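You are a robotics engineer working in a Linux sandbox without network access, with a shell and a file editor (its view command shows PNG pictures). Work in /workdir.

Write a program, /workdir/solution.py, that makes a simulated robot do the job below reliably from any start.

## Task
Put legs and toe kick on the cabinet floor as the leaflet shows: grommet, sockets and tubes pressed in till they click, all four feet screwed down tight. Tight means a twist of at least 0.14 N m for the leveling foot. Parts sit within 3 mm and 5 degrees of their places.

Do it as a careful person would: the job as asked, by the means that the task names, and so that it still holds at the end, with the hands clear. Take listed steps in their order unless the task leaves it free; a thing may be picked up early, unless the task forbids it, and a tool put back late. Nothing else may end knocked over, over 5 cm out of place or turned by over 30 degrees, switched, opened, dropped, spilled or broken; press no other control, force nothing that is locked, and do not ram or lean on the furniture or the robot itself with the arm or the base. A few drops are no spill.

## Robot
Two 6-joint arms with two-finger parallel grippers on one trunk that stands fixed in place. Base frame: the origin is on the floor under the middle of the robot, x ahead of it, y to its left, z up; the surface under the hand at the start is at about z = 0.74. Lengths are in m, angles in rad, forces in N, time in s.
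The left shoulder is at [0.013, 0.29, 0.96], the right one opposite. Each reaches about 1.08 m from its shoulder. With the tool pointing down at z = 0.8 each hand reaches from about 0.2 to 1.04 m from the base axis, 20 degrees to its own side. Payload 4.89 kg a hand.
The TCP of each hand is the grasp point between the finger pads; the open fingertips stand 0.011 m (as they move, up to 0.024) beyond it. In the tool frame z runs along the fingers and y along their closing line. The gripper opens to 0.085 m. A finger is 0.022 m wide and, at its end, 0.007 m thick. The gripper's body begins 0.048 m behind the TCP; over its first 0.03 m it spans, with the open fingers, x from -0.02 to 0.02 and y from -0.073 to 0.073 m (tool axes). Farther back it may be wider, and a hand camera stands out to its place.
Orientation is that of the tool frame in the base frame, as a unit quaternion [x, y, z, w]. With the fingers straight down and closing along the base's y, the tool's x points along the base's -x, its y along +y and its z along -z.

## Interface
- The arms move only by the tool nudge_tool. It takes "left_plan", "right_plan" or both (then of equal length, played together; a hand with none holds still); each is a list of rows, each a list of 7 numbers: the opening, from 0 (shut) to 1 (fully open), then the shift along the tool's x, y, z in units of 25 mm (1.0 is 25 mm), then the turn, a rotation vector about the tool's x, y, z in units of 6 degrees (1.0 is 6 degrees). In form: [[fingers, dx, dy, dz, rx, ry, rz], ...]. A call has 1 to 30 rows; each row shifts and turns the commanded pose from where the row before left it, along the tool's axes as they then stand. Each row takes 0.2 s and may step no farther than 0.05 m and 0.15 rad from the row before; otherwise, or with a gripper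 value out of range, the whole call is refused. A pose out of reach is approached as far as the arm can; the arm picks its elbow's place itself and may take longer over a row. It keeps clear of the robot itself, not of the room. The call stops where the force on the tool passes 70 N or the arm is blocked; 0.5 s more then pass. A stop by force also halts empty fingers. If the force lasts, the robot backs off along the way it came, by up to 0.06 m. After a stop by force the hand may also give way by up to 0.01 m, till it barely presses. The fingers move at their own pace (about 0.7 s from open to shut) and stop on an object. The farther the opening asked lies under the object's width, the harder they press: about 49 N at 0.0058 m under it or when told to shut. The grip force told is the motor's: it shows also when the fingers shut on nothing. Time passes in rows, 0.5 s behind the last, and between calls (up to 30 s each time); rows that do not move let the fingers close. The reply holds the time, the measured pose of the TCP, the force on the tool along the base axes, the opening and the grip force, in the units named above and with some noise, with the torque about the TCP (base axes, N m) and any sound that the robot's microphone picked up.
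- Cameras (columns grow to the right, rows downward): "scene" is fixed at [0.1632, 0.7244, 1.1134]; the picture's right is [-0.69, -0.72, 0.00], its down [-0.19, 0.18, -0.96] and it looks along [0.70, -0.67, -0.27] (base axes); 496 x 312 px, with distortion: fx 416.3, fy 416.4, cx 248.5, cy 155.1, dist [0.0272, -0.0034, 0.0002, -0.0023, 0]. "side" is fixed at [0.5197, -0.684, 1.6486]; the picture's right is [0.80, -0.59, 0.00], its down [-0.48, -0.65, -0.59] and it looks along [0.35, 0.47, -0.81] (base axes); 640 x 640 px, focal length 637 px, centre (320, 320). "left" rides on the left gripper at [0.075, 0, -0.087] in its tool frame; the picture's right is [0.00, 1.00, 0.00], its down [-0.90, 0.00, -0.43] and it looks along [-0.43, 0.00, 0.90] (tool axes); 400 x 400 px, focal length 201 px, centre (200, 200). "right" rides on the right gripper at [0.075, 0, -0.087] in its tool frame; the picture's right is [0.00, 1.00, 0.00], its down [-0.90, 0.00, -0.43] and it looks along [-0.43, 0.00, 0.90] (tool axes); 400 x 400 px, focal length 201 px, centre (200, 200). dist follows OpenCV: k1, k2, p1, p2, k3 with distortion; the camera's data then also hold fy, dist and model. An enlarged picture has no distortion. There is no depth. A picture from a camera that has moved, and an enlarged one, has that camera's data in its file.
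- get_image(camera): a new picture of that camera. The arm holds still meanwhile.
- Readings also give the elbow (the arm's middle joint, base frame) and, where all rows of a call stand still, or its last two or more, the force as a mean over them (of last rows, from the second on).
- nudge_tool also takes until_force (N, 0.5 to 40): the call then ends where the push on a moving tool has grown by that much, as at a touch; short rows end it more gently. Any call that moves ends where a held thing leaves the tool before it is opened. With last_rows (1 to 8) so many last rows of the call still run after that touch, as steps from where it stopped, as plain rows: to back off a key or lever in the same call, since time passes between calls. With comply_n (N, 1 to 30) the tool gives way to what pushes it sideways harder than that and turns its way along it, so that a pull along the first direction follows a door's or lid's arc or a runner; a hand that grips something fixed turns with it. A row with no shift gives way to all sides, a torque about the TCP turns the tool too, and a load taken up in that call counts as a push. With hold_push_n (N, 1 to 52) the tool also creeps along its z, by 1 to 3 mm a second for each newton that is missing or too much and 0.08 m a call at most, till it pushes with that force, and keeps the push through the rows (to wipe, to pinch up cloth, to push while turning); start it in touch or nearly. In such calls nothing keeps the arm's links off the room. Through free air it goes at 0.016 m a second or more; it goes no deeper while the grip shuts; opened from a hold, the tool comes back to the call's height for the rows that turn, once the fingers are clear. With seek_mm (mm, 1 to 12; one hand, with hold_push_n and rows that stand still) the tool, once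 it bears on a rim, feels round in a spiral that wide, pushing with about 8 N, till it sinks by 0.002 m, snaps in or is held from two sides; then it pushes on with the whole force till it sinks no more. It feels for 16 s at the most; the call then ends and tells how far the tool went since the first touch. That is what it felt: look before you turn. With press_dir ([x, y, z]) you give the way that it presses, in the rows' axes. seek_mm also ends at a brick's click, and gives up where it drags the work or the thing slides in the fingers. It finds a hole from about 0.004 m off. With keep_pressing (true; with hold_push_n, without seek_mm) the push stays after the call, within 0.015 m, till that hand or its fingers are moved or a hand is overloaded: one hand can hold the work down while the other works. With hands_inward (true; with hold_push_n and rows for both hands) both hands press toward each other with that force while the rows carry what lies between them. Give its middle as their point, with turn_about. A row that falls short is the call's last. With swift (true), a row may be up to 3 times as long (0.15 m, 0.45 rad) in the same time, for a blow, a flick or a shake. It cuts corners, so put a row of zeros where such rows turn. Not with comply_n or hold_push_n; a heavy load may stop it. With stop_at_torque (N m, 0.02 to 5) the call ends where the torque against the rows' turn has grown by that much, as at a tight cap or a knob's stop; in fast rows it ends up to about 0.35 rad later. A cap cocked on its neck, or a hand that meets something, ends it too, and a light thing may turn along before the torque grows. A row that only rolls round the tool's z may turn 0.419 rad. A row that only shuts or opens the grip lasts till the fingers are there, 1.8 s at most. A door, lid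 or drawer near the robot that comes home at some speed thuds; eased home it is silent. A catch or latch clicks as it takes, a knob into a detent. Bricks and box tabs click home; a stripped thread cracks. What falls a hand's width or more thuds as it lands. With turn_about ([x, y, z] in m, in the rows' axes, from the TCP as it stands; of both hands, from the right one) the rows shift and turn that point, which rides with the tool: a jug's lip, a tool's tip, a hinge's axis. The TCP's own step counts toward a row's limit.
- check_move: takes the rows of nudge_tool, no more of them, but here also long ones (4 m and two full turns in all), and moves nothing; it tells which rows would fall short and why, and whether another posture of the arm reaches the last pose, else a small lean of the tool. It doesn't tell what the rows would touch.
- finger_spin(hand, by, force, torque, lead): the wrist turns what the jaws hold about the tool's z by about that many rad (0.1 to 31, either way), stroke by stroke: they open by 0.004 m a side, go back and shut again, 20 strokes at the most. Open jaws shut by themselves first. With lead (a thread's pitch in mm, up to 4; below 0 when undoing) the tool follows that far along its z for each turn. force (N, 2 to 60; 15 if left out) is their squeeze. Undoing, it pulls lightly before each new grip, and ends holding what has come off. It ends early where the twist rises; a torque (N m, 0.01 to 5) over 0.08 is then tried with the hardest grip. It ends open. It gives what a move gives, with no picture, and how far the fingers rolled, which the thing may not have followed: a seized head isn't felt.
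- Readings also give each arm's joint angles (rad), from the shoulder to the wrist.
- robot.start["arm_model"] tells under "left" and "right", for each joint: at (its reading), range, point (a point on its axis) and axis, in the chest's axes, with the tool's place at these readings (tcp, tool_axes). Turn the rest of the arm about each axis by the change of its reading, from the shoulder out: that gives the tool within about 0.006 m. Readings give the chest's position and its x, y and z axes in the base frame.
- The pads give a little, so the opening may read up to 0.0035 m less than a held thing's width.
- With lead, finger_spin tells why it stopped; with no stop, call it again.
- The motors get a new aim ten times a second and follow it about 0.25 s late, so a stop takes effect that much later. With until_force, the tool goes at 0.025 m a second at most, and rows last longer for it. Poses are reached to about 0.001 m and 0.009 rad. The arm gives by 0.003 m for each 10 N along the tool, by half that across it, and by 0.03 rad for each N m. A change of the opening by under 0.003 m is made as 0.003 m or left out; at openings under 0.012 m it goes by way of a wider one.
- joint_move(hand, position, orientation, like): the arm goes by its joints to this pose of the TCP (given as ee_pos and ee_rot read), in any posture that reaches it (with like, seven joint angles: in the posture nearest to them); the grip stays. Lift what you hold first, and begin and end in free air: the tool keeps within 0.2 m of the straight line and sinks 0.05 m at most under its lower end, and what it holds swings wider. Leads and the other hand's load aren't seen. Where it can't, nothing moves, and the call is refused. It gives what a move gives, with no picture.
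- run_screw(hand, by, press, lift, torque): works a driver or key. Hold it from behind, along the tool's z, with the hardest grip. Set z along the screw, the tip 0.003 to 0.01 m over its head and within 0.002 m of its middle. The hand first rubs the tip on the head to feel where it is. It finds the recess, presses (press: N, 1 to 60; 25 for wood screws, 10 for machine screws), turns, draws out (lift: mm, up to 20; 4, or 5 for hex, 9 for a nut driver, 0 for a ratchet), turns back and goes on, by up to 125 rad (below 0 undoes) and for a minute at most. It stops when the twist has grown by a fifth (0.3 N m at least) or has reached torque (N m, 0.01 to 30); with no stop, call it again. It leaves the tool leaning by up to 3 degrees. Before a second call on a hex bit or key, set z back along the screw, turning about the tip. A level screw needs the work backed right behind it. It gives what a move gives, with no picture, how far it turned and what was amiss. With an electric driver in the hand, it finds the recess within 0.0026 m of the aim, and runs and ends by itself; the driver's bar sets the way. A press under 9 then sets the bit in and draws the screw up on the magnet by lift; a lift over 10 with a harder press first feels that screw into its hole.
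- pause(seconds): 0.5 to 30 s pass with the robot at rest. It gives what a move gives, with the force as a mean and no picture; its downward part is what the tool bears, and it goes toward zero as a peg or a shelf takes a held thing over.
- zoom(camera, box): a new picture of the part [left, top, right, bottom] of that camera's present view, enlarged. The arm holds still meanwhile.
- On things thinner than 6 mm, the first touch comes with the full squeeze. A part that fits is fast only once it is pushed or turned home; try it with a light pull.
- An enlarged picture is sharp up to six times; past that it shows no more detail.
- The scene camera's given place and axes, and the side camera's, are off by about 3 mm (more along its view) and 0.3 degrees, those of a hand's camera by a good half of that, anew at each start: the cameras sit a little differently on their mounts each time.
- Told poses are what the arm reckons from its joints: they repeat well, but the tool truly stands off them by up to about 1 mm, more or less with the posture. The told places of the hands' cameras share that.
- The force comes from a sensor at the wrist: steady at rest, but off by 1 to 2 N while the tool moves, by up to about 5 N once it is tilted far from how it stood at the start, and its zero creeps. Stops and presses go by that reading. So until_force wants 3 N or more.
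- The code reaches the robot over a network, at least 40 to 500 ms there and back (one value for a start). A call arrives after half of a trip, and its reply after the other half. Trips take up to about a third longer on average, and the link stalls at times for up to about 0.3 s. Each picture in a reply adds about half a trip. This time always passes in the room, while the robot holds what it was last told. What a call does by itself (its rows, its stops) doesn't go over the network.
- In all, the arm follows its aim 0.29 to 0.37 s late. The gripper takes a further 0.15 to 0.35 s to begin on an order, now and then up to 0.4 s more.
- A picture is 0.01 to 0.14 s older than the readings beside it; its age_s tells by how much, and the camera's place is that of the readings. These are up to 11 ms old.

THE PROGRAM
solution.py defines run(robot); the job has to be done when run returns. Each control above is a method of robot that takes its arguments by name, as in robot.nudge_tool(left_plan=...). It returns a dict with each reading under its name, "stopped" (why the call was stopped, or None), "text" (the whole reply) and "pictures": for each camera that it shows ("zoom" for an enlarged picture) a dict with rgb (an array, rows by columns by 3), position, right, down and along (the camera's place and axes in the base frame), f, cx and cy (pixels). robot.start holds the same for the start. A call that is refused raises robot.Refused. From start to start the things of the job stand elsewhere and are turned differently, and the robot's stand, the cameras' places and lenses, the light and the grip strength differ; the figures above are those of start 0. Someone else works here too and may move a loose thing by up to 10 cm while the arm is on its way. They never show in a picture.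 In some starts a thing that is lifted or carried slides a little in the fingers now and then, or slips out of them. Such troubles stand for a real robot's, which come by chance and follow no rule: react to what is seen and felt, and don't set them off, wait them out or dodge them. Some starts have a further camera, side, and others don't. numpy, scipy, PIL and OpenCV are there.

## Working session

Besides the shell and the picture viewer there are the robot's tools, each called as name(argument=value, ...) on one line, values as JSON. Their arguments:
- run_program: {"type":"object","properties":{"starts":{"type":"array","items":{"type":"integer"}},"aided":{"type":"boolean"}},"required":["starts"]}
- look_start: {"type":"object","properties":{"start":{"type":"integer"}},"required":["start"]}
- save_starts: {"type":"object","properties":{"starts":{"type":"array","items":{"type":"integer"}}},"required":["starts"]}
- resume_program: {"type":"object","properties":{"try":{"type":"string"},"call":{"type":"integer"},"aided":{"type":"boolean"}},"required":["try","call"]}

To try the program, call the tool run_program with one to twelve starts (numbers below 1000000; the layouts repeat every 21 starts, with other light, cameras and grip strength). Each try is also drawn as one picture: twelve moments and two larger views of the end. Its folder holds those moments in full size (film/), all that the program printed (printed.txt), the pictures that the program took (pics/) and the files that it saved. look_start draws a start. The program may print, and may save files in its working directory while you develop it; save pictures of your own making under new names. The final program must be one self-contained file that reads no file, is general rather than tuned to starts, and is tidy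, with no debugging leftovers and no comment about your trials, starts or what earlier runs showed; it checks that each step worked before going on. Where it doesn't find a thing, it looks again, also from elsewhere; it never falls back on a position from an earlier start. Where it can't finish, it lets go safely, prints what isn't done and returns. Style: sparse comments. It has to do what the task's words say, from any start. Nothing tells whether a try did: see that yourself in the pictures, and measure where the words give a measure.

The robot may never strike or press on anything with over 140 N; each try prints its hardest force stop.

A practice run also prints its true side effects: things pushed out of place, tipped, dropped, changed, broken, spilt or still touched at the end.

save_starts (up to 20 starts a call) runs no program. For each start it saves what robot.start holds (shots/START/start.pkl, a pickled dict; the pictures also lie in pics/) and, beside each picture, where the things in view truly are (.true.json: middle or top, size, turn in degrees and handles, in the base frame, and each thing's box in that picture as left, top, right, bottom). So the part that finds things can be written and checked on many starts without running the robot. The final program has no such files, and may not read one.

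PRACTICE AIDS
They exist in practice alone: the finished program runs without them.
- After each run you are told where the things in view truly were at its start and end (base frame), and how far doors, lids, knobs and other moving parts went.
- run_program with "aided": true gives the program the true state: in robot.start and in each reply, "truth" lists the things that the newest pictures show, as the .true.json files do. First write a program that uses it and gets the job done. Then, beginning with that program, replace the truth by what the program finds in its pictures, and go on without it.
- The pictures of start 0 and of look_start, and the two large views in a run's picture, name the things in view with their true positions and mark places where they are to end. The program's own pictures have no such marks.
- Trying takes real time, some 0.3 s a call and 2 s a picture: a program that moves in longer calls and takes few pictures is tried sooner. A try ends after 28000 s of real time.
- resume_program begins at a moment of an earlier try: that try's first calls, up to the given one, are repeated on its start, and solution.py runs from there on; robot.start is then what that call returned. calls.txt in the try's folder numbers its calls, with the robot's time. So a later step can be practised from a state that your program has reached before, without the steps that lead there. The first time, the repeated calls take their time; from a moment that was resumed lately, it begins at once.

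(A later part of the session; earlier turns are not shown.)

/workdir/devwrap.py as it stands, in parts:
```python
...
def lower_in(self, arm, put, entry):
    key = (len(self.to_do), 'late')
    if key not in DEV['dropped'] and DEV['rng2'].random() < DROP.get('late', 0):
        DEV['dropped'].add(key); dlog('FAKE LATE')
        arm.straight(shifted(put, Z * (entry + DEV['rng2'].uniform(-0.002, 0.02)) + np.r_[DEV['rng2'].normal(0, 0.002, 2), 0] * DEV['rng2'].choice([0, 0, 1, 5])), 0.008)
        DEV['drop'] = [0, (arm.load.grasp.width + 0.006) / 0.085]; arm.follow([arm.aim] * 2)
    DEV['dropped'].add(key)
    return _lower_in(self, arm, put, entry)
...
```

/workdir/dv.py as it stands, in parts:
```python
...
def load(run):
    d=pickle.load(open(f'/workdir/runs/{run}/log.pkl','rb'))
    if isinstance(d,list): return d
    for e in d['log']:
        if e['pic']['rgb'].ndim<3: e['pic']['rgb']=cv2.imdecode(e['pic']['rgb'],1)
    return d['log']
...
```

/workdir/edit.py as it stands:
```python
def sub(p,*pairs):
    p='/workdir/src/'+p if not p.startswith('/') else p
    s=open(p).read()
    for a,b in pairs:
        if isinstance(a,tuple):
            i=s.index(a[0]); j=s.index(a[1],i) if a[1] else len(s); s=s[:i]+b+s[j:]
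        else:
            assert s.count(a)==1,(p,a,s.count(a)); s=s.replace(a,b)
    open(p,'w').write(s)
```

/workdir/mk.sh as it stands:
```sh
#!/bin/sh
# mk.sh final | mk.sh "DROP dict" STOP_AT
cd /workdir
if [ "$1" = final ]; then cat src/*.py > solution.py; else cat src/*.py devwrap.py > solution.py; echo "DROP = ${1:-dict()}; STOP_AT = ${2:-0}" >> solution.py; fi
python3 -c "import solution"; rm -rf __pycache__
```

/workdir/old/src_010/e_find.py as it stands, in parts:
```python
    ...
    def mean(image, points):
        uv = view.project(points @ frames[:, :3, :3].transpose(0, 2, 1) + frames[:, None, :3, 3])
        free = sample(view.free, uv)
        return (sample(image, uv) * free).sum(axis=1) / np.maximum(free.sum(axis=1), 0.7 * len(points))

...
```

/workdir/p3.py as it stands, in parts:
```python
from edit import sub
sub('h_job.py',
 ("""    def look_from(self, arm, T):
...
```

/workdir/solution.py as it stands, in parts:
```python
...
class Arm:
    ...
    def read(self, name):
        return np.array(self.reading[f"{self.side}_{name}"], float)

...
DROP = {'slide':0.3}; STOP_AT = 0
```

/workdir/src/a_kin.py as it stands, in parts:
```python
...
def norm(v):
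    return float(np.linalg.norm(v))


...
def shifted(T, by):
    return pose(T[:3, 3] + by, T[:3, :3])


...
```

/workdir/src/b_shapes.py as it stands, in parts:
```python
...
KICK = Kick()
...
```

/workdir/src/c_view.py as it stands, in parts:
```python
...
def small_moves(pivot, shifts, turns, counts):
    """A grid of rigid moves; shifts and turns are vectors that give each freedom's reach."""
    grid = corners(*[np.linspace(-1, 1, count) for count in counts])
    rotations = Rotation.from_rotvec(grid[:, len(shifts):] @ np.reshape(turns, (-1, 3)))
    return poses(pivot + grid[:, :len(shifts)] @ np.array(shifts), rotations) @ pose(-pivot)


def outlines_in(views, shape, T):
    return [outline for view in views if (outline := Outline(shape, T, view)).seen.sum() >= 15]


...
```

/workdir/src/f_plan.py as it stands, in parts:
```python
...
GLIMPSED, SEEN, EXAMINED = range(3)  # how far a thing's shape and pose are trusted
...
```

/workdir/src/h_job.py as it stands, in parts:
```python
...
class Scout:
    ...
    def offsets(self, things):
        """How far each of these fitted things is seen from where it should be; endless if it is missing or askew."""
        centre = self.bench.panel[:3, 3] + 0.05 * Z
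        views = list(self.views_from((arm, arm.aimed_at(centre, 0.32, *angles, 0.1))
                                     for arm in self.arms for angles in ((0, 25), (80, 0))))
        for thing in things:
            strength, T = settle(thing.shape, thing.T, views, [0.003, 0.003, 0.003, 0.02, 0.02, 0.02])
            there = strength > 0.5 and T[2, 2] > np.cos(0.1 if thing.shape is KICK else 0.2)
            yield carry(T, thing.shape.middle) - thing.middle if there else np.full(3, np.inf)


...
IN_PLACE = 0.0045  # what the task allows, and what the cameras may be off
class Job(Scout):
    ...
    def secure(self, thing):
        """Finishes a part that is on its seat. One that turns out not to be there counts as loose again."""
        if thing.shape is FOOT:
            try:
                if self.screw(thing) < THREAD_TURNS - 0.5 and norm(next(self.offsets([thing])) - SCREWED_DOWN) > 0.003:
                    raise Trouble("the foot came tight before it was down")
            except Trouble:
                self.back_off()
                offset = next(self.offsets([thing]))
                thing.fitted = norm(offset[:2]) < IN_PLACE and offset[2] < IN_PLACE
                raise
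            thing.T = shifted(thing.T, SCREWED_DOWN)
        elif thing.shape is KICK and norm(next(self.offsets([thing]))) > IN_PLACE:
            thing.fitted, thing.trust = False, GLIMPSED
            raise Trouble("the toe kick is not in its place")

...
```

```bash
cd /workdir && cat src/e_find.py src/b_shapes.py
```

```text
Guess = namedtuple("Guess", "merit shape T")
FAINT, CONVINCING, CERTAIN = 0.9, 1.15, 1.5  # levels of merit


def over_panel(panel, points, margin=0.0):
    return np.all(np.abs(carry(inverse(panel), points) - PANEL_MIDDLE)[..., :2] < PANEL_HALF[:2] + margin, axis=-1)


def within_range(points):
    """Whether points lie low over the bench and near enough for a hand to get there."""
    x, y, z = np.moveaxis(points, -1, 0)
    return (np.hypot(x, np.abs(y) - 0.29) < 1.15) & (np.abs(z - TABLE - 0.06) < 0.06)


def against_wood(view, panel):
    """How much lighter and how much bluer than the bench each pixel is."""
    uv = corners(np.arange(5, 400, 6), np.arange(5, 400, 6))
    ground = view.on_level(uv, TABLE)
    usable = (sample(view.free, uv) > 0.99) & over_panel(panel, ground, [0.1, 0.45])
    on_panel = over_panel(panel, ground)[usable]
    tint = view.tint - np.median(sample(view.tint, uv)[usable] + 0.18 * on_panel)
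    light = view.light - np.median(sample(view.light, uv)[usable] - 0.12 * on_panel)
    return light, tint


def paints(view, panel):
    """Maps of how well each pixel matches dark (-1), grey (0) and white (1) plastic. The view keeps them."""
    if not view.paints:
        light, tint = against_wood(view, panel)
        plain = ramp(tint, 0.07, 0.17) * ramp(tint, 0.75, 0.55)
        view.paints[-1] = np.maximum(plain * ramp(light, -0.22, -0.5), ramp(light, -0.85, -1.2))
        view.paints[0] = plain * ramp(light, -1.2, -0.9) * ramp(light, 0.55, 0.3)
        view.paints[1] = plain * ramp(light, -0.2, 0.05)
    return view.paints


def plastic_in(view, panel):
    return np.maximum.reduce(list(paints(view, panel).values()))


def resting(shape, rest, where, yaw):
    """A part lying in one of its rests, its middle over a point of the ground."""
    T = pose(where, turn(Z * yaw) @ shape.rests[rest])
    return shifted(T, -(T[:3, :3] @ shape.middle) * [1, 1, 0] - Z * (shape.hull @ T[2, :3]).min())


def upright(T):
    return abs(T[2, 2]) > 0.97


def flipped(shape, T):
    """A part turned end for end."""
    return turned_about(T, carry(T, shape.middle), np.pi * (T[:3, 1] if upright(T) else Z))


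def merit(shape, T, view):
    """How well a turned part explains a picture: its colour all round, its edges, and an open or shut end."""
    outline, still = Outline(shape, T, view), np.eye(4)[None]
    contrasts = outline.contrasts(still, view.paints[shape.tone])
    if outline.seen.mean() < 0.5 or contrasts.mean() < 0.2:
        return 0.0
    score = (contrasts.mean() + np.percentile(contrasts, 25)) / 2 + outline.strengths(still, 0.7).mean()
    score -= 0.4 * (1 - outline.seen.mean())
    facing = unit(view.eye - T[:3, 3]) @ T[:3, 2]
    if shape.tone < 0 and abs(facing) > 0.5:
        height = shape.height * (facing > 0)
        rim, core = [sample(view.light, view.project(carry(T, circle(Z * height, r, 24)[0])))
                     for r in ((0.0135, 0.009) if shape is SOCKET and facing < 0 else (0.0185, 0.011))]
        hollow = ramp(np.median(np.abs(rim - core)), 0.05, 0.25)
        score -= abs(hollow - (not shape.inside(Z * abs(height - 0.003))))
    return float(score)


def appraised(shape, T, views):
    return Guess(np.mean([merit(shape, T, view) for view in views]), shape, T)


def best_of(guesses):
    return max(guesses, key=lambda guess: guess.merit)


def slid(shape, T, views, reach=0.006):
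    """A turned part, slid on its ground to where it fits the pictures best."""
    T = fit(shape, T, views, [reach * X, reach * Y], [] if upright(T) else [27 * reach * Z], 0.00025)[1]
    return appraised(shape, T, views)


def spot_resting(shape, rest, where, view):
    """The best fit of a turned part in one of its rests near a point."""
    tries = []
    for yaw in [0] if upright(resting(shape, rest, where, 0)) else np.arange(8) * np.pi / 4:
        T = resting(shape, rest, where, yaw)
        turns = [] if upright(T) else [0.35 * Z]
        moves = small_moves(where, [0.021 * X, 0.021 * Y], turns, [11, 11, 5][:2 + len(turns)])
        scores = Outline(shape, T, view).contrasts(moves, view.paints[shape.tone]).mean(axis=1)
        tries.append(Guess(scores.max(), shape, moves[scores.argmax()] @ T))
    score, _, T = best_of(tries)
    if score < 0.35:
        return Guess(0, shape, T)
    return best_of(slid(shape, U, [view]) for U in ([T] if upright(T) else [T, flipped(shape, T)]))


def spot_slanting(shape, centre, views):
    """The best fit of a turned part at any slant near a point."""
    moves, tries = small_moves(centre, 0.016 * np.eye(3), [], [7, 7, 7]), []
    for k, z in enumerate(np.linspace(-0.99, 0.99, 90)):
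        T = standing(centre, turn(Z * 2.4 * k) @ [np.sqrt(1 - z * z), 0, z]) @ pose(-shape.middle)
        scores = sum(Outline(shape, T, view).contrasts(moves, view.paints[shape.tone]).mean(axis=1) for view in views)
        tries.append(Guess(scores.max(), shape, moves[scores.argmax()] @ T))
    starts = [T for _, _, T in sorted(tries, key=lambda guess: -guess.merit)[:3]]
    starts += [turned_about(T, carry(T, shape.middle), np.pi * T[:3, 1]) for T in starts]
    ends = [settle(shape, T, views, [0.002, 0.002, 0.002, 0.1, 0.1, 0])[1] for T in starts]
    return best_of(appraised(shape, standing(T[:3, 3], T[:3, 2]), views) for T in ends)


def guess_rounds(view, panel, shapes, near=None, reach=0.17, tumbled=True):
    """Every turned part that a patch of plastic in a view might be, best first."""
    paint = paints(view, panel)
    grid = bench_grid(TABLE + 0.02)
    uv = view.project(grid)
    seen = sample(view.free, uv) * (np.linalg.norm(grid - view.eye, axis=2) < 0.55)
    plastic = sample(plastic_in(view, panel), uv) * seen
    blobs = cv2.GaussianBlur(plastic, (0, 0), 7) - 0.8 * disc_mean(plastic, 25, 30)
    wanted = within_range(grid) if near is None else np.linalg.norm((grid - near)[..., :2], axis=2) < reach
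    found = []
    for i, j in peaks(blobs * seen * wanted, 0.22, 13)[:25]:
        where = grid[i, j] * [1, 1, 0] + Z * (panel[2, 3] if over_panel(panel, grid[i, j]) else TABLE)
        for shape in shapes:
            if sample(paint[shape.tone], uv[i - min(i, 8):i + 9, j - min(j, 8):j + 9]).mean() > 0.2:
                for rest in range(len(shape.rests) if tumbled else 1):
                    guess = spot_resting(shape, rest, where, view)
                    found.append(guess._replace(merit=guess.merit - 0.04 * (rest > 0)))
    return sorted(found, key=lambda guess: -guess.merit)


def distinct(guesses):
    """The guesses of some merit that no better one overlaps."""
    kept = []
    for guess in guesses:
        if guess.merit > FAINT and not any(overlap(guess, other) for other in kept):
            kept.append(guess)
    return kept


def identify(guesses, views):
    """The turned part that best explains several views of it: a guess, or a part that is perched or at a slant."""
    guesses = sorted(guesses, key=lambda guess: -guess.merit)
    options = [guess for k, guess in enumerate(guesses) if not any(alike(guess, other, 0.004) for other in guesses[:k])]
    options = [slid(shape, T, views) for _, shape, T in options[:8]]
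    best = best_of(options)
    best = best if upright(best.T) else best_of([best, slid(best.shape, flipped(best.shape, best.T), views)])
    perched = appraised(best.shape, fit(best.shape, best.T, views, [0.006 * X, 0.006 * Y, 0.012 * Z])[1], views)
    options.append(perched._replace(merit=perched.merit - 0.1))
    for shape in {guess.shape for guess in options if guess.merit > 0.6 * best.merit}:
        slanting = spot_slanting(shape, carry(best.T, best.shape.middle), views)
        options.append(slanting._replace(merit=slanting.merit - 0.2))
    return best_of([best] + options)


def alike(one, other, within):
    shift = carry(one.T, one.shape.middle) - carry(other.T, other.shape.middle)
    return one.shape is other.shape and norm(shift) < within and one.T[:3, 2] @ other.T[:3, 2] > 0.98


def same_place(one, other):
    """Whether two things are the same part in the same place, though perhaps end for end."""
    parallel = abs(one.T[:3, 2] @ other.T[:3, 2]) > 0.97
    return one.shape is other.shape and parallel and norm(one.middle - other.middle) < 0.012


def overlap(one, other):
    cores = [carry(part.T, np.linspace(0.5, 1.5, 5)[:, None] * part.shape.middle) for part in (one, other)]
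    return cdist(*cores).min() < 0.024


class Evidence:
    """One map for each of several views, to be read at points of the room; hidden pixels count for little."""

    def __init__(self, views, maps):
        self.views = views
        self.layers = [cv2.GaussianBlur(np.dstack([image * view.free, view.free]), (0, 0), 1)
                       for view, image in zip(views, maps)]

    def at(self, points):
        total = sum(sample(layer, view.project(points)) for view, layer in zip(self.views, self.layers))
        return (total[..., 0] + 0.1) / (total[..., 1] + 0.3)


def find_kick(views, panel, screens):
    """The toe kick in any attitude, from its pale board and dark rings in several views."""
    pales, darks = [], []
    for view in views:
        light, tint = against_wood(view, panel)
        thin = ramp(light - ndimage.grey_closing(light, 21), -0.15, -0.5)
        pales.append(ramp(tint, 0.02, 0.14) * ramp(tint, 0.75, 0.55) * ramp(light, -0.7, -0.3))
        darks.append(np.maximum.reduce([thin, ramp(light, -0.5, -0.9), 0.4 * pales[-1]]))
    screened = [view.without(screens) for view in views]
    pale, dark = Evidence(screened, pales), Evidence(screened, darks)
    board = corners(np.linspace(-0.158, 0.158, 7), (-0.006, 0.006), (-0.0355, 0, 0.0355))
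    beyond = corners((-0.167, 0.167), (-0.004, 0.004), (-0.03, 0, 0.03))
    rings = np.vstack([circle(ring - KICK.middle, 0.019, 10)[0] for ring in KICK.rings])

    def likeness(frames):
        on_board, past_ends, on_rings = (evidence.at(carry_each(frames, points)).mean(axis=1)
                                         for evidence, points in ((pale, board), (pale, beyond), (dark, rings)))
        above_bench = carry_each(frames, rings)[..., 2].min(axis=1) > TABLE - 0.008
        return (on_board - 0.5 * past_ends + 0.6 * on_rings) * within_range(frames[:, :3, 3]) * above_bench

    grid = np.vstack([bench_grid(TABLE + height, 0.008) for height in (0.01, 0.025, 0.04, 0.055, 0.07, 0.09)])
    paleness = pale.at(grid)
    standing_out = np.float64(ramp(paleness - cv2.blur(paleness, (21, 21)), 0, 1))
    weights = (standing_out ** 6 * within_range(grid)).ravel() + 1e-12
    rng, found = np.random.default_rng(0), []
    for roll in np.arange(8) * np.pi / 4:
        places = rng.choice(grid.reshape(-1, 3), 8000, p=weights / weights.sum())
        angles = rng.uniform(-1, 1, places.shape) * [np.pi / 2, 0.15, 0.4] + [0, 0, roll]
        frames = poses(places, Rotation.from_euler("ZYX", angles))
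        found.append(evolve(likeness, frames, [0.01, 0.01, 0.01, 0.15, 0.07, 0.07]))
    guesses = []
    for score, T in sorted(found, key=lambda f: -f[0])[:4]:
        strength, T = settle(KICK, T @ pose(-KICK.middle), views, [0.002, 0.002, 0.002, 0.04, 0.01, 0.01])
        guesses.append(Guess(score + strength, KICK, T))
    return best_of(guesses)


def find_leaflet(views, panel):
    """The frame of the leaflet's lower edge: x away from the panel, y along the edge."""
    grid = bench_grid(TABLE, 0.004)
    whites, weights = 0, 1e-6
    for view in views:
        uv = view.project(grid)
        weight = sample(view.free, uv) / np.linalg.norm(grid - view.eye, axis=2) ** 2
        paint = paints(view, panel)
        whites, weights = whites + weight * sample(np.maximum(paint[0], paint[1]), uv), weights + weight
    white = np.float32(whites / weights)
    offsets = corners(np.arange(-60, 61), np.arange(-60, 61), [0]).reshape(121, 121, 3) * 0.004
    behind = over_panel(panel, grid - 0.23 * panel[:3, 0], [0, 0.1])
    tries = []
    for yaw in np.arange(-45, 46, 1.5) * DEG:
        x, y, _ = np.moveaxis(offsets @ turn(Z * yaw), -1, 0)
        kernel = np.float32(np.sign(x) * ramp(np.abs(x), 0.012, 0.008) * (np.abs(y) < LEAFLET_HALF[1]))
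        score = cv2.filter2D(white, -1, kernel * 2 / np.abs(kernel).sum()) * behind
        tries.append((score.max(), pose(grid.reshape(-1, 3)[score.argmax()], turn(Z * yaw))))
    return max(tries, key=lambda t: t[0])[1]


# ---------------------------------------------------------------- the parts and the hand

def circle(centre, radius, count=48):
    a = np.linspace(0, 2 * np.pi, count, endpoint=False)
    out = np.column_stack([np.cos(a), np.sin(a), 0 * a])
    return centre + radius * out, np.cross(Z, out)


def line(a, b, spacing=0.003):
    points = np.linspace(a, b, max(4, int(norm(b - a) / spacing)))[1:-1]
    return points, np.tile(unit(b - a), (len(points), 1))


def corners(*spans):
    return np.stack(np.meshgrid(*spans, indexing="ij"), axis=-1).reshape(-1, len(spans)).astype(float)


def block(centre, half, radius=0.0):
    """A box whose upright edges are grown outward by radius."""
    return pose(centre), np.array(half, float), radius


def placed(frame, blocks):
    return [(frame @ T, half, radius) for T, half, radius in blocks]


class Round:
    """A turned part. Its frame has z up as it is fitted; its measures are given in mm and degrees.

    profile and rims are (radius, height) points, drums (radius, bottom, top) and rests the tilts it can lie at.
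    It is gripped where it has its width, at the height grip_at, with no finger below lowest and a lean up to
    steepest. Fitted, its bottom is seat above the panel, having gone entry deep into what takes it.
    """

    def __init__(self, name, tone, rests, profile, rims, drums, width, grip_at, lowest, steepest, seat, entry):
        self.name, self.tone, self.steepest = name, tone, steepest * DEG
        self.rests = [turn(Y * tilt * DEG) for tilt in rests]
        self.profile, self.rims, self.drums = (np.array(sizes) / 1000 for sizes in (profile, rims, drums))
        self.width, self.grip_at, self.lowest = width / 1000, grip_at / 1000, lowest / 1000
        self.seat, self.entry = seat / 1000, entry / 1000
        self.radius, self.height = self.profile.max(axis=0)
        self.middle = Z * self.height / 2
        widest = self.drums[self.drums[:, 0].argmax()]
        self.brim, self.brim_width = widest[1:].mean(), 2 * widest[0]
        self.section = np.zeros((400, 120), np.uint8)
        cv2.fillPoly(self.section, [np.round((self.profile * 4000 + [-0.5, 3.5]) * 16).astype(np.int32)], 1, shift=4)
        self.blocks = [block(Z * (low + high) / 2, Z * (high - low) / 2, r) for r, low, high in self.drums]
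        self.hull = np.vstack([circle(Z * h, r, 12)[0] for r, low, high in self.drums
                               for h in np.linspace(low, high, 2 + int((high - low) / 0.02))])

    def inside(self, p):
        column = np.minimum(np.hypot(p[..., 0], p[..., 1]) * 4000, 119).astype(int)
        return self.section[np.clip(p[..., 2] * 4000 + 4, 0, 399).astype(int), column] > 0

    def edges(self, eye):
        found = [circle(Z * h, r) for r, h in self.rims]
        for (r0, h0), (r1, h1) in zip(self.profile, self.profile[1:]):
            if r0 == r1 and h1 - h0 > 0.008 and norm(eye[:2]) > r0:
                for side in (-1, 1):
                    a = np.arctan2(eye[1], eye[0]) + side * np.arccos(r0 / norm(eye[:2]))
                    foot = r0 * np.array([np.cos(a), np.sin(a), 0])
                    found.append(line(foot + Z * h0, foot + Z * h1, 0.002))
        points, tangents = map(np.vstack, zip(*found))
        return points, tangents, np.full(len(points), self.tone)


class Kick:
    """The toe kick. Its frame lies under the board's middle, with y toward the rings."""
    name, tone = "toe kick", 1
    length, width, height = 0.32, 0.016, 0.075
    rings = np.array([[-0.115, 0.039, 0.0375], [0.115, 0.039, 0.0375]])
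    bore, rim, ring_half = 0.0168, 0.0215, 0.006
    middle, entry = Z * height / 2, 0.061
    rests = [turn(X * roll * DEG) for roll in (0, 180, 90)]
    vertices = corners((-length / 2, length / 2), (-width / 2, width / 2), (0, height))
    hull = np.vstack([corners(np.linspace(-0.16, 0.16, 17), (-0.008, 0.008), (0, 0.035, 0.075)),
                      circle(rings[0], rim, 12)[0], circle(rings[1], rim, 12)[0]])
    blocks = [block(middle, vertices[-1] - middle),
              block(rings[0], Z * ring_half, rim), block(rings[1], Z * ring_half, rim)]

    def inside(self, p):
        x, y, z = np.moveaxis(np.abs(p - self.middle), -1, 0)
        r = np.hypot(x - self.rings[1, 0], p[..., 1] - self.rings[1, 1])
        board = (x < self.length / 2) & (y < self.width / 2) & (z < self.height / 2)
        stem = (np.abs(x - self.rings[1, 0]) < 0.009) & (p[..., 1] > 0) & (y < self.rings[1, 1])
        return board | ((r > self.bore) & ((r < self.rim) | stem) & (z < self.ring_half))

    def edges(self, eye):
        board = [line(a, b, 0.008 if a[0] != b[0] else 0.004)
                 for a, b in itertools.combinations(self.vertices, 2) if np.count_nonzero(a - b) == 1]
        rings = [circle(p + Z * h, r, 36) for p in self.rings for r in (self.bore, self.rim)
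                 for h in (-self.ring_half, self.ring_half)]
        points, tangents = map(np.vstack, zip(*board, *rings))
        return points, tangents, np.where(points[:, 1] > self.width, -1, 1)


class Hole:
    tone, middle = -1, np.zeros(3)

    def __init__(self, radius):
        self.radius = radius

    def inside(self, p):
        return (np.hypot(p[..., 0], p[..., 1]) < self.radius) & (np.abs(p[..., 2]) < 0.0015)

    def edges(self, eye):
        return *circle(np.zeros(3), self.radius), np.full(48, self.tone)


GROMMET = Round("grommet", tone=1, rests=(0, 180, 90),
                profile=[(15.7, 0), (18, 0), (19.6, 2), (19.6, 12), (25, 12), (25, 22), (17.7, 22), (15.7, 20)],
                rims=[(15.7, 0), (18, 0), (19.6, 2), (25, 12), (25, 22), (15.7, 20)],
                drums=[(19.6, 0, 12), (25, 12, 22)],
                width=50, grip_at=19, lowest=13.5, steepest=15, seat=-12, entry=12)
SOCKET = Round("socket", tone=-1, rests=(0, 180, 105),
               profile=[(0, 12), (11.5, 12), (11.5, 0), (15, 0), (17.1, 2.2), (17.1, 12), (27, 12), (27, 17), (21, 17),
                        (21, 39), (17.3, 39), (15.3, 37), (15.3, 17), (0, 17)],
               rims=[(11.5, 0), (17.1, 2.2), (27, 12), (27, 17), (21, 39), (15.3, 37)],
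               drums=[(17.1, 0, 12), (27, 12, 17), (21, 17, 39)],
               width=42, grip_at=32, lowest=19, steepest=45, seat=-12, entry=12)
TUBE = Round("tube", tone=0, rests=(90, 0, 180),
             profile=[(11, 0), (14, 0), (15, 1.5), (15, 57), (13, 61), (13, 86), (12, 88), (10, 88)],
             rims=[(11, 0), (14.5, 0.5), (15, 57), (12.5, 87.5), (10, 88)],
             drums=[(15, 0, 58), (13, 58, 88)],
             width=30, grip_at=44, lowest=28, steepest=55, seat=5, entry=22)
FOOT = Round("foot", tone=-1, rests=(0, 180, 76),
             profile=[(14, 2), (16, 0), (20, 0), (20, 24), (26, 24), (26, 36), (0, 36), (0, 24), (14, 24)],
             rims=[(14, 2), (20, 0), (26, 24), (26, 36)],
             drums=[(20, 0, 24), (27, 24, 36)],
             width=54, grip_at=30, lowest=12, steepest=50, seat=81, entry=12)
KICK = Kick()
ROUNDS = GROMMET, SOCKET, TUBE, FOOT
PRESS_OPENINGS = {GROMMET: 0.035, SOCKET: 0.031, TUBE: 0.015}  # put the fingertips on the part's top rim

KICK_REST = [block(-0.004 * Z, (0.09, 0.03, 0.004)),
             *[block(post, (0.012, 0.007, 0.01)) for post in corners((-0.07, 0.07), (-0.0165, 0.0165), [0.01])]]
JIG = [block(corner, (0.036, 0.036, 0.008)) for corner in corners((-0.117, 0.097), (-0.147, 0.147), [-0.01])]
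PANEL_THICKNESS = 0.018
PANEL_MIDDLE, PANEL_HALF = np.array([-0.01, 0, -0.009]), np.array([0.12, 0.16, 0.009])
LEAFLET_HALF, LEAFLET_LEAN = np.array([0.004, 0.21, 0.15]), 29 * DEG
THREAD_PITCH, THREAD_TURNS = 0.003, 3
HOLES = np.array([[0, 0, 0], [0.065, 0.115, 0], [0.065, -0.115, 0], [-0.065, 0.115, 0], [-0.065, -0.115, 0]])
HOLE_SHAPES = [Hole(0.020)] + [Hole(0.0175)] * 4
CAMERA_MOUNT = pose([0.075, 0, -0.087], np.column_stack([Y, unit(-0.9026 * X - 0.4305 * Z),
                                                          unit(0.9026 * Z - 0.4305 * X)]))


def fingertip(opening):
    """How far the fingertips stand beyond the TCP."""
    return np.sqrt(0.0571 ** 2 - (opening / 2 - 0.0049) ** 2) - 0.032


def hand_blocks(opening):
    """Convex pieces that cover the gripper as its camera sees it."""
    y, tip = opening / 2, fingertip(opening)
    finger = corners((-0.012, 0.012), (y - 0.0005, y + 0.015), (tip - 0.04, tip + 0.001))
    links = np.vstack([corners((-0.02, 0.02), (y + 0.001, y + 0.03), [tip - 0.04]),
                       corners((-0.02, 0.02), (0.006, 0.075), [-0.07])])
    palm = corners((-0.02, 0.022), (-0.03, 0.03), (-0.085, -0.048))
    return [finger, links, finger * [1, -1, 1], links * [1, -1, 1], palm]


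@functools.cache
def hand_balls(opening):
    """The hand as balls, for keeping it clear of things."""
    y, tip = opening / 2, fingertip(opening)
    pad = corners((-0.008, 0, 0.008), (y + 0.002, y + 0.005), tip - np.array([0.003, 0.012, 0.024]), [0.003])
    finger = corners([0], [y + 0.006], tip - np.array([0.018, 0.03]), [0.011])
    links = [[0, y + 0.016, tip - 0.052, 0.022], [0, y / 2 + 0.033, -0.066, 0.024], [0, 0.02, -0.07, 0.024]]
    side = np.vstack([pad, finger, links])
    body = [[0, 0, -z, 0.043] for z in (0.1, 0.13, 0.165, 0.2)] + [[0, 0, -0.28, 0.047]]
    fittings = [[0.08, 0, -0.096, 0.024], [0.055, 0, -0.112, 0.012], [-0.043, 0, -0.108, 0.028]]
    balls = np.vstack([side, side * [1, -1, 1, 1], body, fittings])
    return balls[:, :3], balls[:, 3]
```

```bash
cd /workdir && cat >> src/c_view.py <<'EOF'


def scan(shape, T, views, reach):
    """The pose at which a shape fits best when it is slid along a line, by up to reach either way."""
    moves = small_moves(T[:3, 3], [reach], [], [1 + 2 * round(1000 * norm(reach))])
    strengths = [outline.strengths(moves, 1) for outline in outlines_in(views, shape, T)]
    return moves[np.hstack(strengths).mean(axis=1).argmax()] @ T if strengths else T
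EOF
python3 - <<'EOF'
from edit import sub
sub('h_job.py',
("""            there = strength > 0.5 and T[2, 2] > np.cos(0.1 if thing.shape is KICK else 0.2)
""","""            if thing.shape is KICK:  # its long edges fit wherever it stands along them
                T = scan(KICK, T, views, 0.12 * T[:3, 0])
            there = strength > 0.5 and T[2, 2] > np.cos(0.1 if thing.shape is KICK else 0.2)
"""),
("""        elif thing.shape is KICK and norm(next(self.offsets([thing]))) > IN_PLACE:
            thing.fitted, thing.trust = False, GLIMPSED
""","""        elif thing.shape is KICK and norm(offset := next(self.offsets([thing]))) > IN_PLACE:
            thing.T, thing.fitted, thing.trust = shifted(thing.T, np.nan_to_num(offset, posinf=0)), False, GLIMPSED
"""))
EOF
./mk.sh final && python3 fake.py | tail -3; ./mk.sh "{'slide':0.3}"; cat src/g_arm.py | sed -n 1,159p
```

```text
attrs never read set()
attrs unknown {'_replace'}
long lines []


# ---------------------------------------------------------------- moving

class Lost(Trouble):
    """The held part has left the fingers."""


class Arm:
    """One arm. It keeps track of its commanded pose, aim, since rows are steps from there."""

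    def __init__(self, robot, side):
        self.robot, self.side, self.reading = robot, side, robot.start
        self.kin = Kinematics(robot.start["arm_model"][side], np.array(robot.start["chest position"]))
        self.outward = 1 if side == "left" else -1
        self.aim, self.opening, self.correction = self.tool, FULL_OPEN, np.eye(4)
        self.load, self.clicked = None, False
        self.home = pose([0.58, 0.5 * self.outward, 1.03], aimed(0))
        points, radii = self.balls(self.home, FULL_OPEN)
        self.other_at_home = points[radii > 0.02] * [1, -1, 1], radii[radii > 0.02]

    def balls(self, T, opening, load=None):
        """The arm and its load at a pose, as centres and radii; None if the pose is out of reach."""
        q = self.kin.solve(T, SLACK)
        if q is None:
            return None
        (hand, hand_radii), (links, link_radii) = hand_balls(opening), self.kin.balls(q)
        held = np.zeros((0, 3)) if load is None else carry(T, load)
        return np.vstack([carry(T, hand), links, held]), np.r_[hand_radii, link_radii, np.zeros(len(held))]

    def meets_other(self, points, radii):
        across = points[:, 1] * self.outward < -0.2
        centres, sizes = self.other_at_home
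        return across.any() and (cdist(points[across], centres) - radii[across, None] - sizes).min() < 0.05

    def post(self, x, y, z, heading, lean):
        """A pose to look over the bench from; y and the heading count outward."""
        return self.kin.within_reach(pose([x, y * self.outward, z], aimed(heading * self.outward * DEG, lean * DEG)))

    def aimed_at(self, point, distance, heading, lean, leeway):
        """A pose whose camera sees a point just above the fingers; None if there is none within the leeway."""
        R = aimed(heading * self.outward * DEG, lean * DEG)
        sight = distance * unit(Z - 0.2 * X) + CAMERA_MOUNT[:3, 3]
        return self.kin.within_reach(pose(point - R @ sight, R), leeway)

    def read(self, name):
        return np.array(self.reading[f"{self.side}_{name}"], float)

    @property
    def tool(self):
        return pose(self.read("ee_pos"), Rotation.from_quat(self.read("ee_rot")).as_matrix())

    @property
    def force(self):
        return self.read("contact_force")

    @property
    def width(self):
        return float(self.read("gripper_width"))

    def twist(self, point):
        """The torque on the hand about the upright through a point."""
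        return (self.read("moment") + cross(self.read("ee_pos") - point, self.force))[2]

    def take(self, reply):
        self.reading = reply
        self.clicked |= any(sound in str(reply.get("heard")) for sound in ("snap", "click"))
        if reply["stopped"]:
            self.aim = self.tool
        if self.load and self.width < self.load.grasp.width - 0.01:
            name, self.load = self.load.thing.shape.name, None
            raise Lost(f"the {name} slipped out of the fingers")

    def follow(self, path, **stops):
        """Runs through tool poses, one a row. Tells whether it got to the end without a stop."""
        for first in range(0, len(path), 30):
            piece = [self.aim] + path[first:first + 30]
            steps = [inverse(A) @ B for A, B in zip(piece, piece[1:])]
            rows = [np.r_[min(1, self.opening / FULL_OPEN), S[:3, 3] / 0.025, rotvec(S[:3, :3]) / (6 * DEG)].tolist()
                    for S in steps]
            try:
                reply = self.robot.nudge_tool(**{self.side + "_plan": rows}, **stops)
            except self.robot.Refused as refusal:
                raise Trouble(f"a move was refused: {refusal}") from None
            self.aim = piece[-1]
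            self.take(reply)
            if reply["stopped"]:
                return False
        return True

    def glide(self, path):
        """Follows a path through free air, and eases aim toward the pose that was reached."""
        if not self.follow(path):
            raise Trouble(f"the {self.side} arm was stopped: {self.reading['stopped']}")
        if norm(self.force) > 15:
            raise Trouble(f"the {self.side} hand met something")
        shift, angle = gap(self.aim, self.tool)
        far = shift > 0.002 or angle > 0.015
        self.aim = self.tool if far else between(self.aim, self.tool, shift / 3.5 + 1e-9)[0]

    def straight(self, goal, step=0.02):
        self.glide(between(self.aim, goal, step))

    def feel(self, goal, force):
        """Moves slowly toward the goal; tells whether it got there without a touch."""
        return self.follow(between(self.aim, goal, 0.005), until_force=force)

    def trim(self, goal, axes=(1, 1, 1)):
        """Makes up for what the tool has fallen short of the goal by."""
        self.follow([shifted(self.aim, (goal - self.tool)[:3, 3] * axes)])

    def jaws(self, opening):
        self.opening = opening
        self.follow([self.aim])

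    def rest(self, seconds=0.5):
        self.take(self.robot.pause(seconds=seconds))

    def look(self):
        self.rest()
        picture = self.robot.zoom(camera=self.side, box=[0, 0, 400, 400])["pictures"]["zoom"]
        return View(picture, self.read("ee_pos"), self.width, self.correction)

    def press(self, base, most, deepest):
        """Pushes down harder step by step until a click is heard."""
        for _ in range(12):
            push = self.force[2] - base[2]
            if self.clicked or push > most - 3 or self.tool[2, 3] < deepest:
                break
            if not self.follow(between(self.aim, shifted(self.aim, -Z * GIVE * min(10, most - push)), 0.002)):
                break

    def unload(self, base):
        for _ in range(4):
            push = self.force[2] - base[2]
            if push < 4:
                break
            self.follow(between(self.aim, shifted(self.aim, Z * GIVE * 0.8 * (push - 1)), 0.004))

    def lift(self, goal, base):
        """Lifts the held part, unless it holds fast against a light pull. Tells whether it came free."""
        gripped, light_pull = self.aim, 9 if self.load.thing.shape is KICK else 3.5
        self.follow(between(gripped, shifted(gripped, 0.008 * Z), 0.004))
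        if (base - self.force)[2] > light_pull:
            self.follow(between(self.aim, gripped, 0.004))
            return False
        self.straight(goal, 0.01)
        return True

    def let_go(self, opening):
        self.load = None
        self.jaws(opening)
        self.aim = self.tool
        self.withdraw(backed(self.aim))

    def withdraw(self, goal):
        """Draws the empty hand away. A call may end early where the fingers come off what they pressed on."""
        if not self.follow(between(self.aim, goal, 0.0125)):
            self.straight(goal, 0.0125)
```

run_program(starts=[304,321,324,326], aided=true)

```text
start 304: the program ran to its end; ended at 2114 s after 1014 calls; force stops 0; side effects: none; picture: runs/023_start304/film.png
truly, at the start (base frame, m): toe kick board middle [0.797, 0.145, 0.785], turned -7.0 degrees; pipe grommet middle [0.975, -0.469, 0.751], turned 75.0 degrees; leg socket middle [0.755, -0.516, 0.759], turned -137.0 degrees; leg socket middle [0.7, -0.336, 0.759], turned 86.0 degrees; leg socket middle [0.65, -0.234, 0.759], turned -124.0 degrees; leg socket middle [0.903, -0.313, 0.759], turned 115.0 degrees; leg tube middle [0.651, -0.135, 0.755], turned 33.0 degrees; leg tube middle [0.673, -0.476, 0.755], turned -106.0 degrees; leg tube middle [0.973, -0.582, 0.755], turned -143.0 degrees; leg tube middle [0.842, -0.407, 0.755], turned 167.0 degrees; leveling foot middle [0.822, 0.373, 0.758], turned 26.0 degrees; leveling foot middle [0.94, 0.304, 0.758], turned 87.0 degrees; leveling foot middle [0.77, 0.249, 0.758], turned -101.0 degrees; leveling foot middle [1.013, 0.237, 0.758], turned 86.0 degrees; slotted rest middle [0.794, 0.119, 0.754], turned -7.0 degrees
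truly, at the end (base frame, m): toe kick board middle [0.756, -0.1, 0.795], turned -90.0 degrees; pipe grommet middle [0.835, -0.1, 0.757], turned 95.0 degrees; leg socket middle [0.9, -0.216, 0.766], turned -106.0 degrees; leg socket middle [0.77, 0.015, 0.766], turned 104.0 degrees; leg socket middle [0.9, 0.014, 0.766], turned -136.0 degrees; leg socket middle [0.77, -0.215, 0.766], turned 65.0 degrees; leg tube middle [0.9, -0.216, 0.807], turned -172.0 degrees; leg tube middle [0.77, 0.015, 0.807], turned -145.0 degrees; leg tube middle [0.9, 0.014, 0.807], turned -160.0 degrees; leg tube middle [0.77, -0.215, 0.807], turned -44.0 degrees; leveling foot middle [0.77, 0.015, 0.848], turned -4.0 degrees; leveling foot middle [0.9, 0.014, 0.848], turned 67.0 degrees; leveling foot middle [0.9, -0.216, 0.848], turned -140.0 degrees; leveling foot middle [0.77, -0.215, 0.848], turned 66.0 degrees
Trying again: the socket did not click.
Trying again: the fingers did not close on the tube.
Trying again: the fingers did not close on the tube.
Trying again: the tube was not felt in its seat.
Trying again: the toe kick is not in its place.
left to do 0 time 2114.2 cpu 259

start 321: the program ran to its end; ended at 2190 s after 903 calls; force stops 0; side effects: none; picture: runs/023_start321/film.png
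truly, at the start (base frame, m): toe kick board middle [0.803, 0.26, 0.785], turned 1.0 degrees; pipe grommet middle [0.972, -0.375, 0.751], turned -16.0 degrees; leg socket middle [0.645, 0.008, 0.759], turned 177.0 degrees; leg socket middle [0.686, -0.263, 0.759], turned -8.0 degrees; leg socket middle [0.665, -0.465, 0.759], turned -31.0 degrees; leg socket middle [0.999, -0.288, 0.759], turned -57.0 degrees; leg tube middle [0.797, -0.251, 0.755], turned -5.0 degrees; leg tube middle [0.677, -0.357, 0.755], turned -62.0 degrees; leg tube middle [1.128, -0.391, 0.755], turned -39.0 degrees; leg tube middle [0.847, -0.353, 0.755], turned 36.0 degrees; leveling foot middle [0.656, 0.416, 0.758], turned -158.0 degrees; leveling foot middle [0.818, 0.384, 0.758], turned 63.0 degrees; leveling foot middle [0.924, 0.427, 0.758], turned 139.0 degrees; leveling foot middle [1.099, 0.37, 0.758], turned -25.0 degrees; slotted rest middle [0.804, 0.234, 0.754], turned 1.0 degrees
truly, at the end (base frame, m): toe kick board middle [0.756, -0.051, 0.795], turned -90.0 degrees; pipe grommet middle [0.835, -0.05, 0.757], turned 13.0 degrees; leg socket middle [0.9, 0.065, 0.766], turned -173.0 degrees; leg socket middle [0.77, 0.065, 0.766], turned -29.0 degrees; leg socket middle [0.9, -0.165, 0.766], turned -1.0 degrees; leg socket middle [0.77, -0.165, 0.766], turned -48.0 degrees; leg tube middle [0.9, -0.165, 0.807], turned 145.0 degrees; leg tube middle [0.9, 0.065, 0.807], turned -160.0 degrees; leg tube middle [0.77, -0.165, 0.807], turned -170.0 degrees; leg tube middle [0.77, 0.065, 0.807], turned -139.0 degrees; leveling foot middle [0.77, 0.065, 0.848], turned 172.0 degrees; leveling foot middle [0.9, -0.165, 0.848], turned 23.0 degrees; leveling foot middle [0.9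, 0.065, 0.848], turned 119.0 degrees; leveling foot middle [0.77, -0.165, 0.848], turned -55.0 degrees; slotted rest middle [0.804, 0.234, 0.754], turned 1.0 degrees
Trying again: the tube was not felt in its seat.
Trying again: the toe kick is not in its place.
left to do 0 time 2189.7 cpu 268

start 324: the program ran to its end; ended at 2445 s after 1045 calls; force stops 0; side effects: none; picture: runs/023_start324/film.png
truly, at the start (base frame, m): toe kick board middle [0.805, 0.321, 0.785], turned 0.0 degrees; pipe grommet middle [0.953, -0.269, 0.751], turned -119.0 degrees; leg socket middle [0.643, -0.089, 0.759], turned 39.0 degrees; leg socket middle [0.65, 0.035, 0.759], turned 40.0 degrees; leg socket middle [0.841, -0.315, 0.759], turned -113.0 degrees; leg socket middle [0.695, -0.396, 0.759], turned 128.0 degrees; leg tube middle [0.811, -0.388, 0.755], turned 175.0 degrees; leg tube middle [0.68, -0.285, 0.755], turned 154.0 degrees; leg tube middle [0.838, -0.174, 0.755], turned 45.0 degrees; leg tube middle [1.048, -0.43, 0.755], turned 156.0 degrees; leveling foot middle [0.915, 0.522, 0.758], turned 100.0 degrees; leveling foot middle [0.762, 0.43, 0.758], turned -124.0 degrees; leveling foot middle [0.881, 0.413, 0.758], turned 126.0 degrees; leveling foot middle [0.657, 0.51, 0.758], turned -115.0 degrees; slotted rest middle [0.805, 0.295, 0.754], turned 0.0 degrees; cabinet floor panel middle [0.826, 0.05, 0.749], turned -90.0 degrees
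truly, at the end (base frame, m): toe kick board middle [0.757, 0.051, 0.795], turned -90.0 degrees; pipe grommet middle [0.835, 0.05, 0.757], turned -92.0 degrees; leg socket middle [0.901, 0.165, 0.766], turned 49.0 degrees; leg socket middle [0.77, -0.065, 0.766], turned -87.0 degrees; leg socket middle [0.771, 0.165, 0.766], turned -80.0 degrees; leg socket middle [0.9, -0.065, 0.766], turned 152.0 degrees; leg tube middle [0.9, -0.065, 0.807], turned -80.0 degrees; leg tube middle [0.901, 0.165, 0.807], turned -102.0 degrees; leg tube middle [0.77, -0.065, 0.807], turned -35.0 degrees; leg tube middle [0.771, 0.165, 0.807], turned -77.0 degrees; leveling foot middle [0.77, -0.065, 0.848], turned 49.0 degrees; leveling foot middle [0.771, 0.165, 0.848], turned -144.0 degrees; leveling foot middle [0.901, 0.165, 0.848], turned 106.0 degrees; leveling foot middle [0.9, -0.065, 0.848], turned -165.0 degrees; slotted rest middle [0.805, 0.295, 0.754], turned 0.0 degrees
Trying again: the socket was not felt in its seat.
Looking again: the socket slipped out of the fingers.
Trying again: the fingers did not close on the tube.
Trying again: the toe kick is not in its place.
left to do 0 time 2444.9 cpu 316

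start 326: the program ran to its end; ended at 2117 s after 1016 calls; force stops 0; side effects: none; picture: runs/023_start326/film.png
truly, at the start (base frame, m): toe kick board middle [0.814, 0.332, 0.785], turned 10.0 degrees; pipe grommet middle [0.788, -0.271, 0.751], turned 123.0 degrees; leg socket middle [0.648, -0.192, 0.759], turned -42.0 degrees; leg socket middle [0.752, -0.184, 0.759], turned -96.0 degrees; leg socket middle [0.952, -0.281, 0.759], turned -36.0 degrees; leg socket middle [0.941, -0.193, 0.759], turned -171.0 degrees; leg tube middle [0.766, -0.429, 0.755], turned -158.0 degrees; leg tube middle [0.912, -0.49, 0.755], turned 179.0 degrees; leg tube middle [0.667, -0.4, 0.754], turned -165.0 degrees; leg tube middle [0.675, -0.335, 0.754], turned 86.0 degrees; leveling foot middle [0.65, 0.093, 0.758], turned -118.0 degrees; leveling foot middle [0.726, 0.535, 0.758], turned -90.0 degrees; leveling foot middle [0.651, 0.211, 0.758], turned -87.0 degrees; leveling foot middle [1.079, 0.399, 0.758], turned 18.0 degrees; slotted rest middle [0.819, 0.306, 0.754], turned 10.0 degrees; cabinet floor panel middle [0.826, 0.05, 0.749], turned -90.0 degrees
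truly, at the end (base frame, m): toe kick board middle [0.757, 0.05, 0.795], turned -90.0 degrees; pipe grommet middle [0.835, 0.049, 0.757], turned 143.0 degrees; leg socket middle [0.77, -0.065, 0.766], turned -31.0 degrees; leg socket middle [0.901, 0.164, 0.766], turned -80.0 degrees; leg socket middle [0.9, -0.066, 0.766], turned -26.0 degrees; leg socket middle [0.771, 0.165, 0.766], turned -151.0 degrees; leg tube middle [0.901, 0.164, 0.807], turned -150.0 degrees; leg tube middle [0.9, -0.066, 0.807], turned -81.0 degrees; leg tube middle [0.771, 0.165, 0.807], turned -114.0 degrees; leg tube middle [0.77, -0.065, 0.807], turned -175.0 degrees; leveling foot middle [0.9, -0.066, 0.848], turned -134.0 degrees; leveling foot middle [0.901, 0.164, 0.848], turned -119.0 degrees; leveling foot middle [0.771, 0.165, 0.848], turned -87.0 degrees; leveling foot middle [0.77, -0.065, 0.848], turned -2.0 degrees; slotted rest middle [0.819, 0.306, 0.754], turned 10.0 degrees
Trying again: the socket was not felt in its seat.
Trying again: the tube was not felt in its seat.
Trying again: the fingers did not close on the tube.
Trying again: no clear way for the left arm.
Trying again: the fingers did not close on the tube.
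left to do 0 time 2116.9 cpu 235
```

```bash
cd /workdir && cp -r src old/src_023 && ./mk.sh final && cp solution.py old/final_023.py && python3 - <<'EOF'
s=open('devwrap.py').read()
s=s.replace("DEV['rng2'].random() < DROP.get('late', 0):","DEV['rng2'].random() < DROP.get('late', 0) * (6 if arm.load.thing.shape is KICK else 1):")
open('devwrap.py','w').write(s)
EOF
./mk.sh "{'late':0.15}"; tail -1 solution.py
```

```text
DROP = {'late':0.15}; STOP_AT = 0
```

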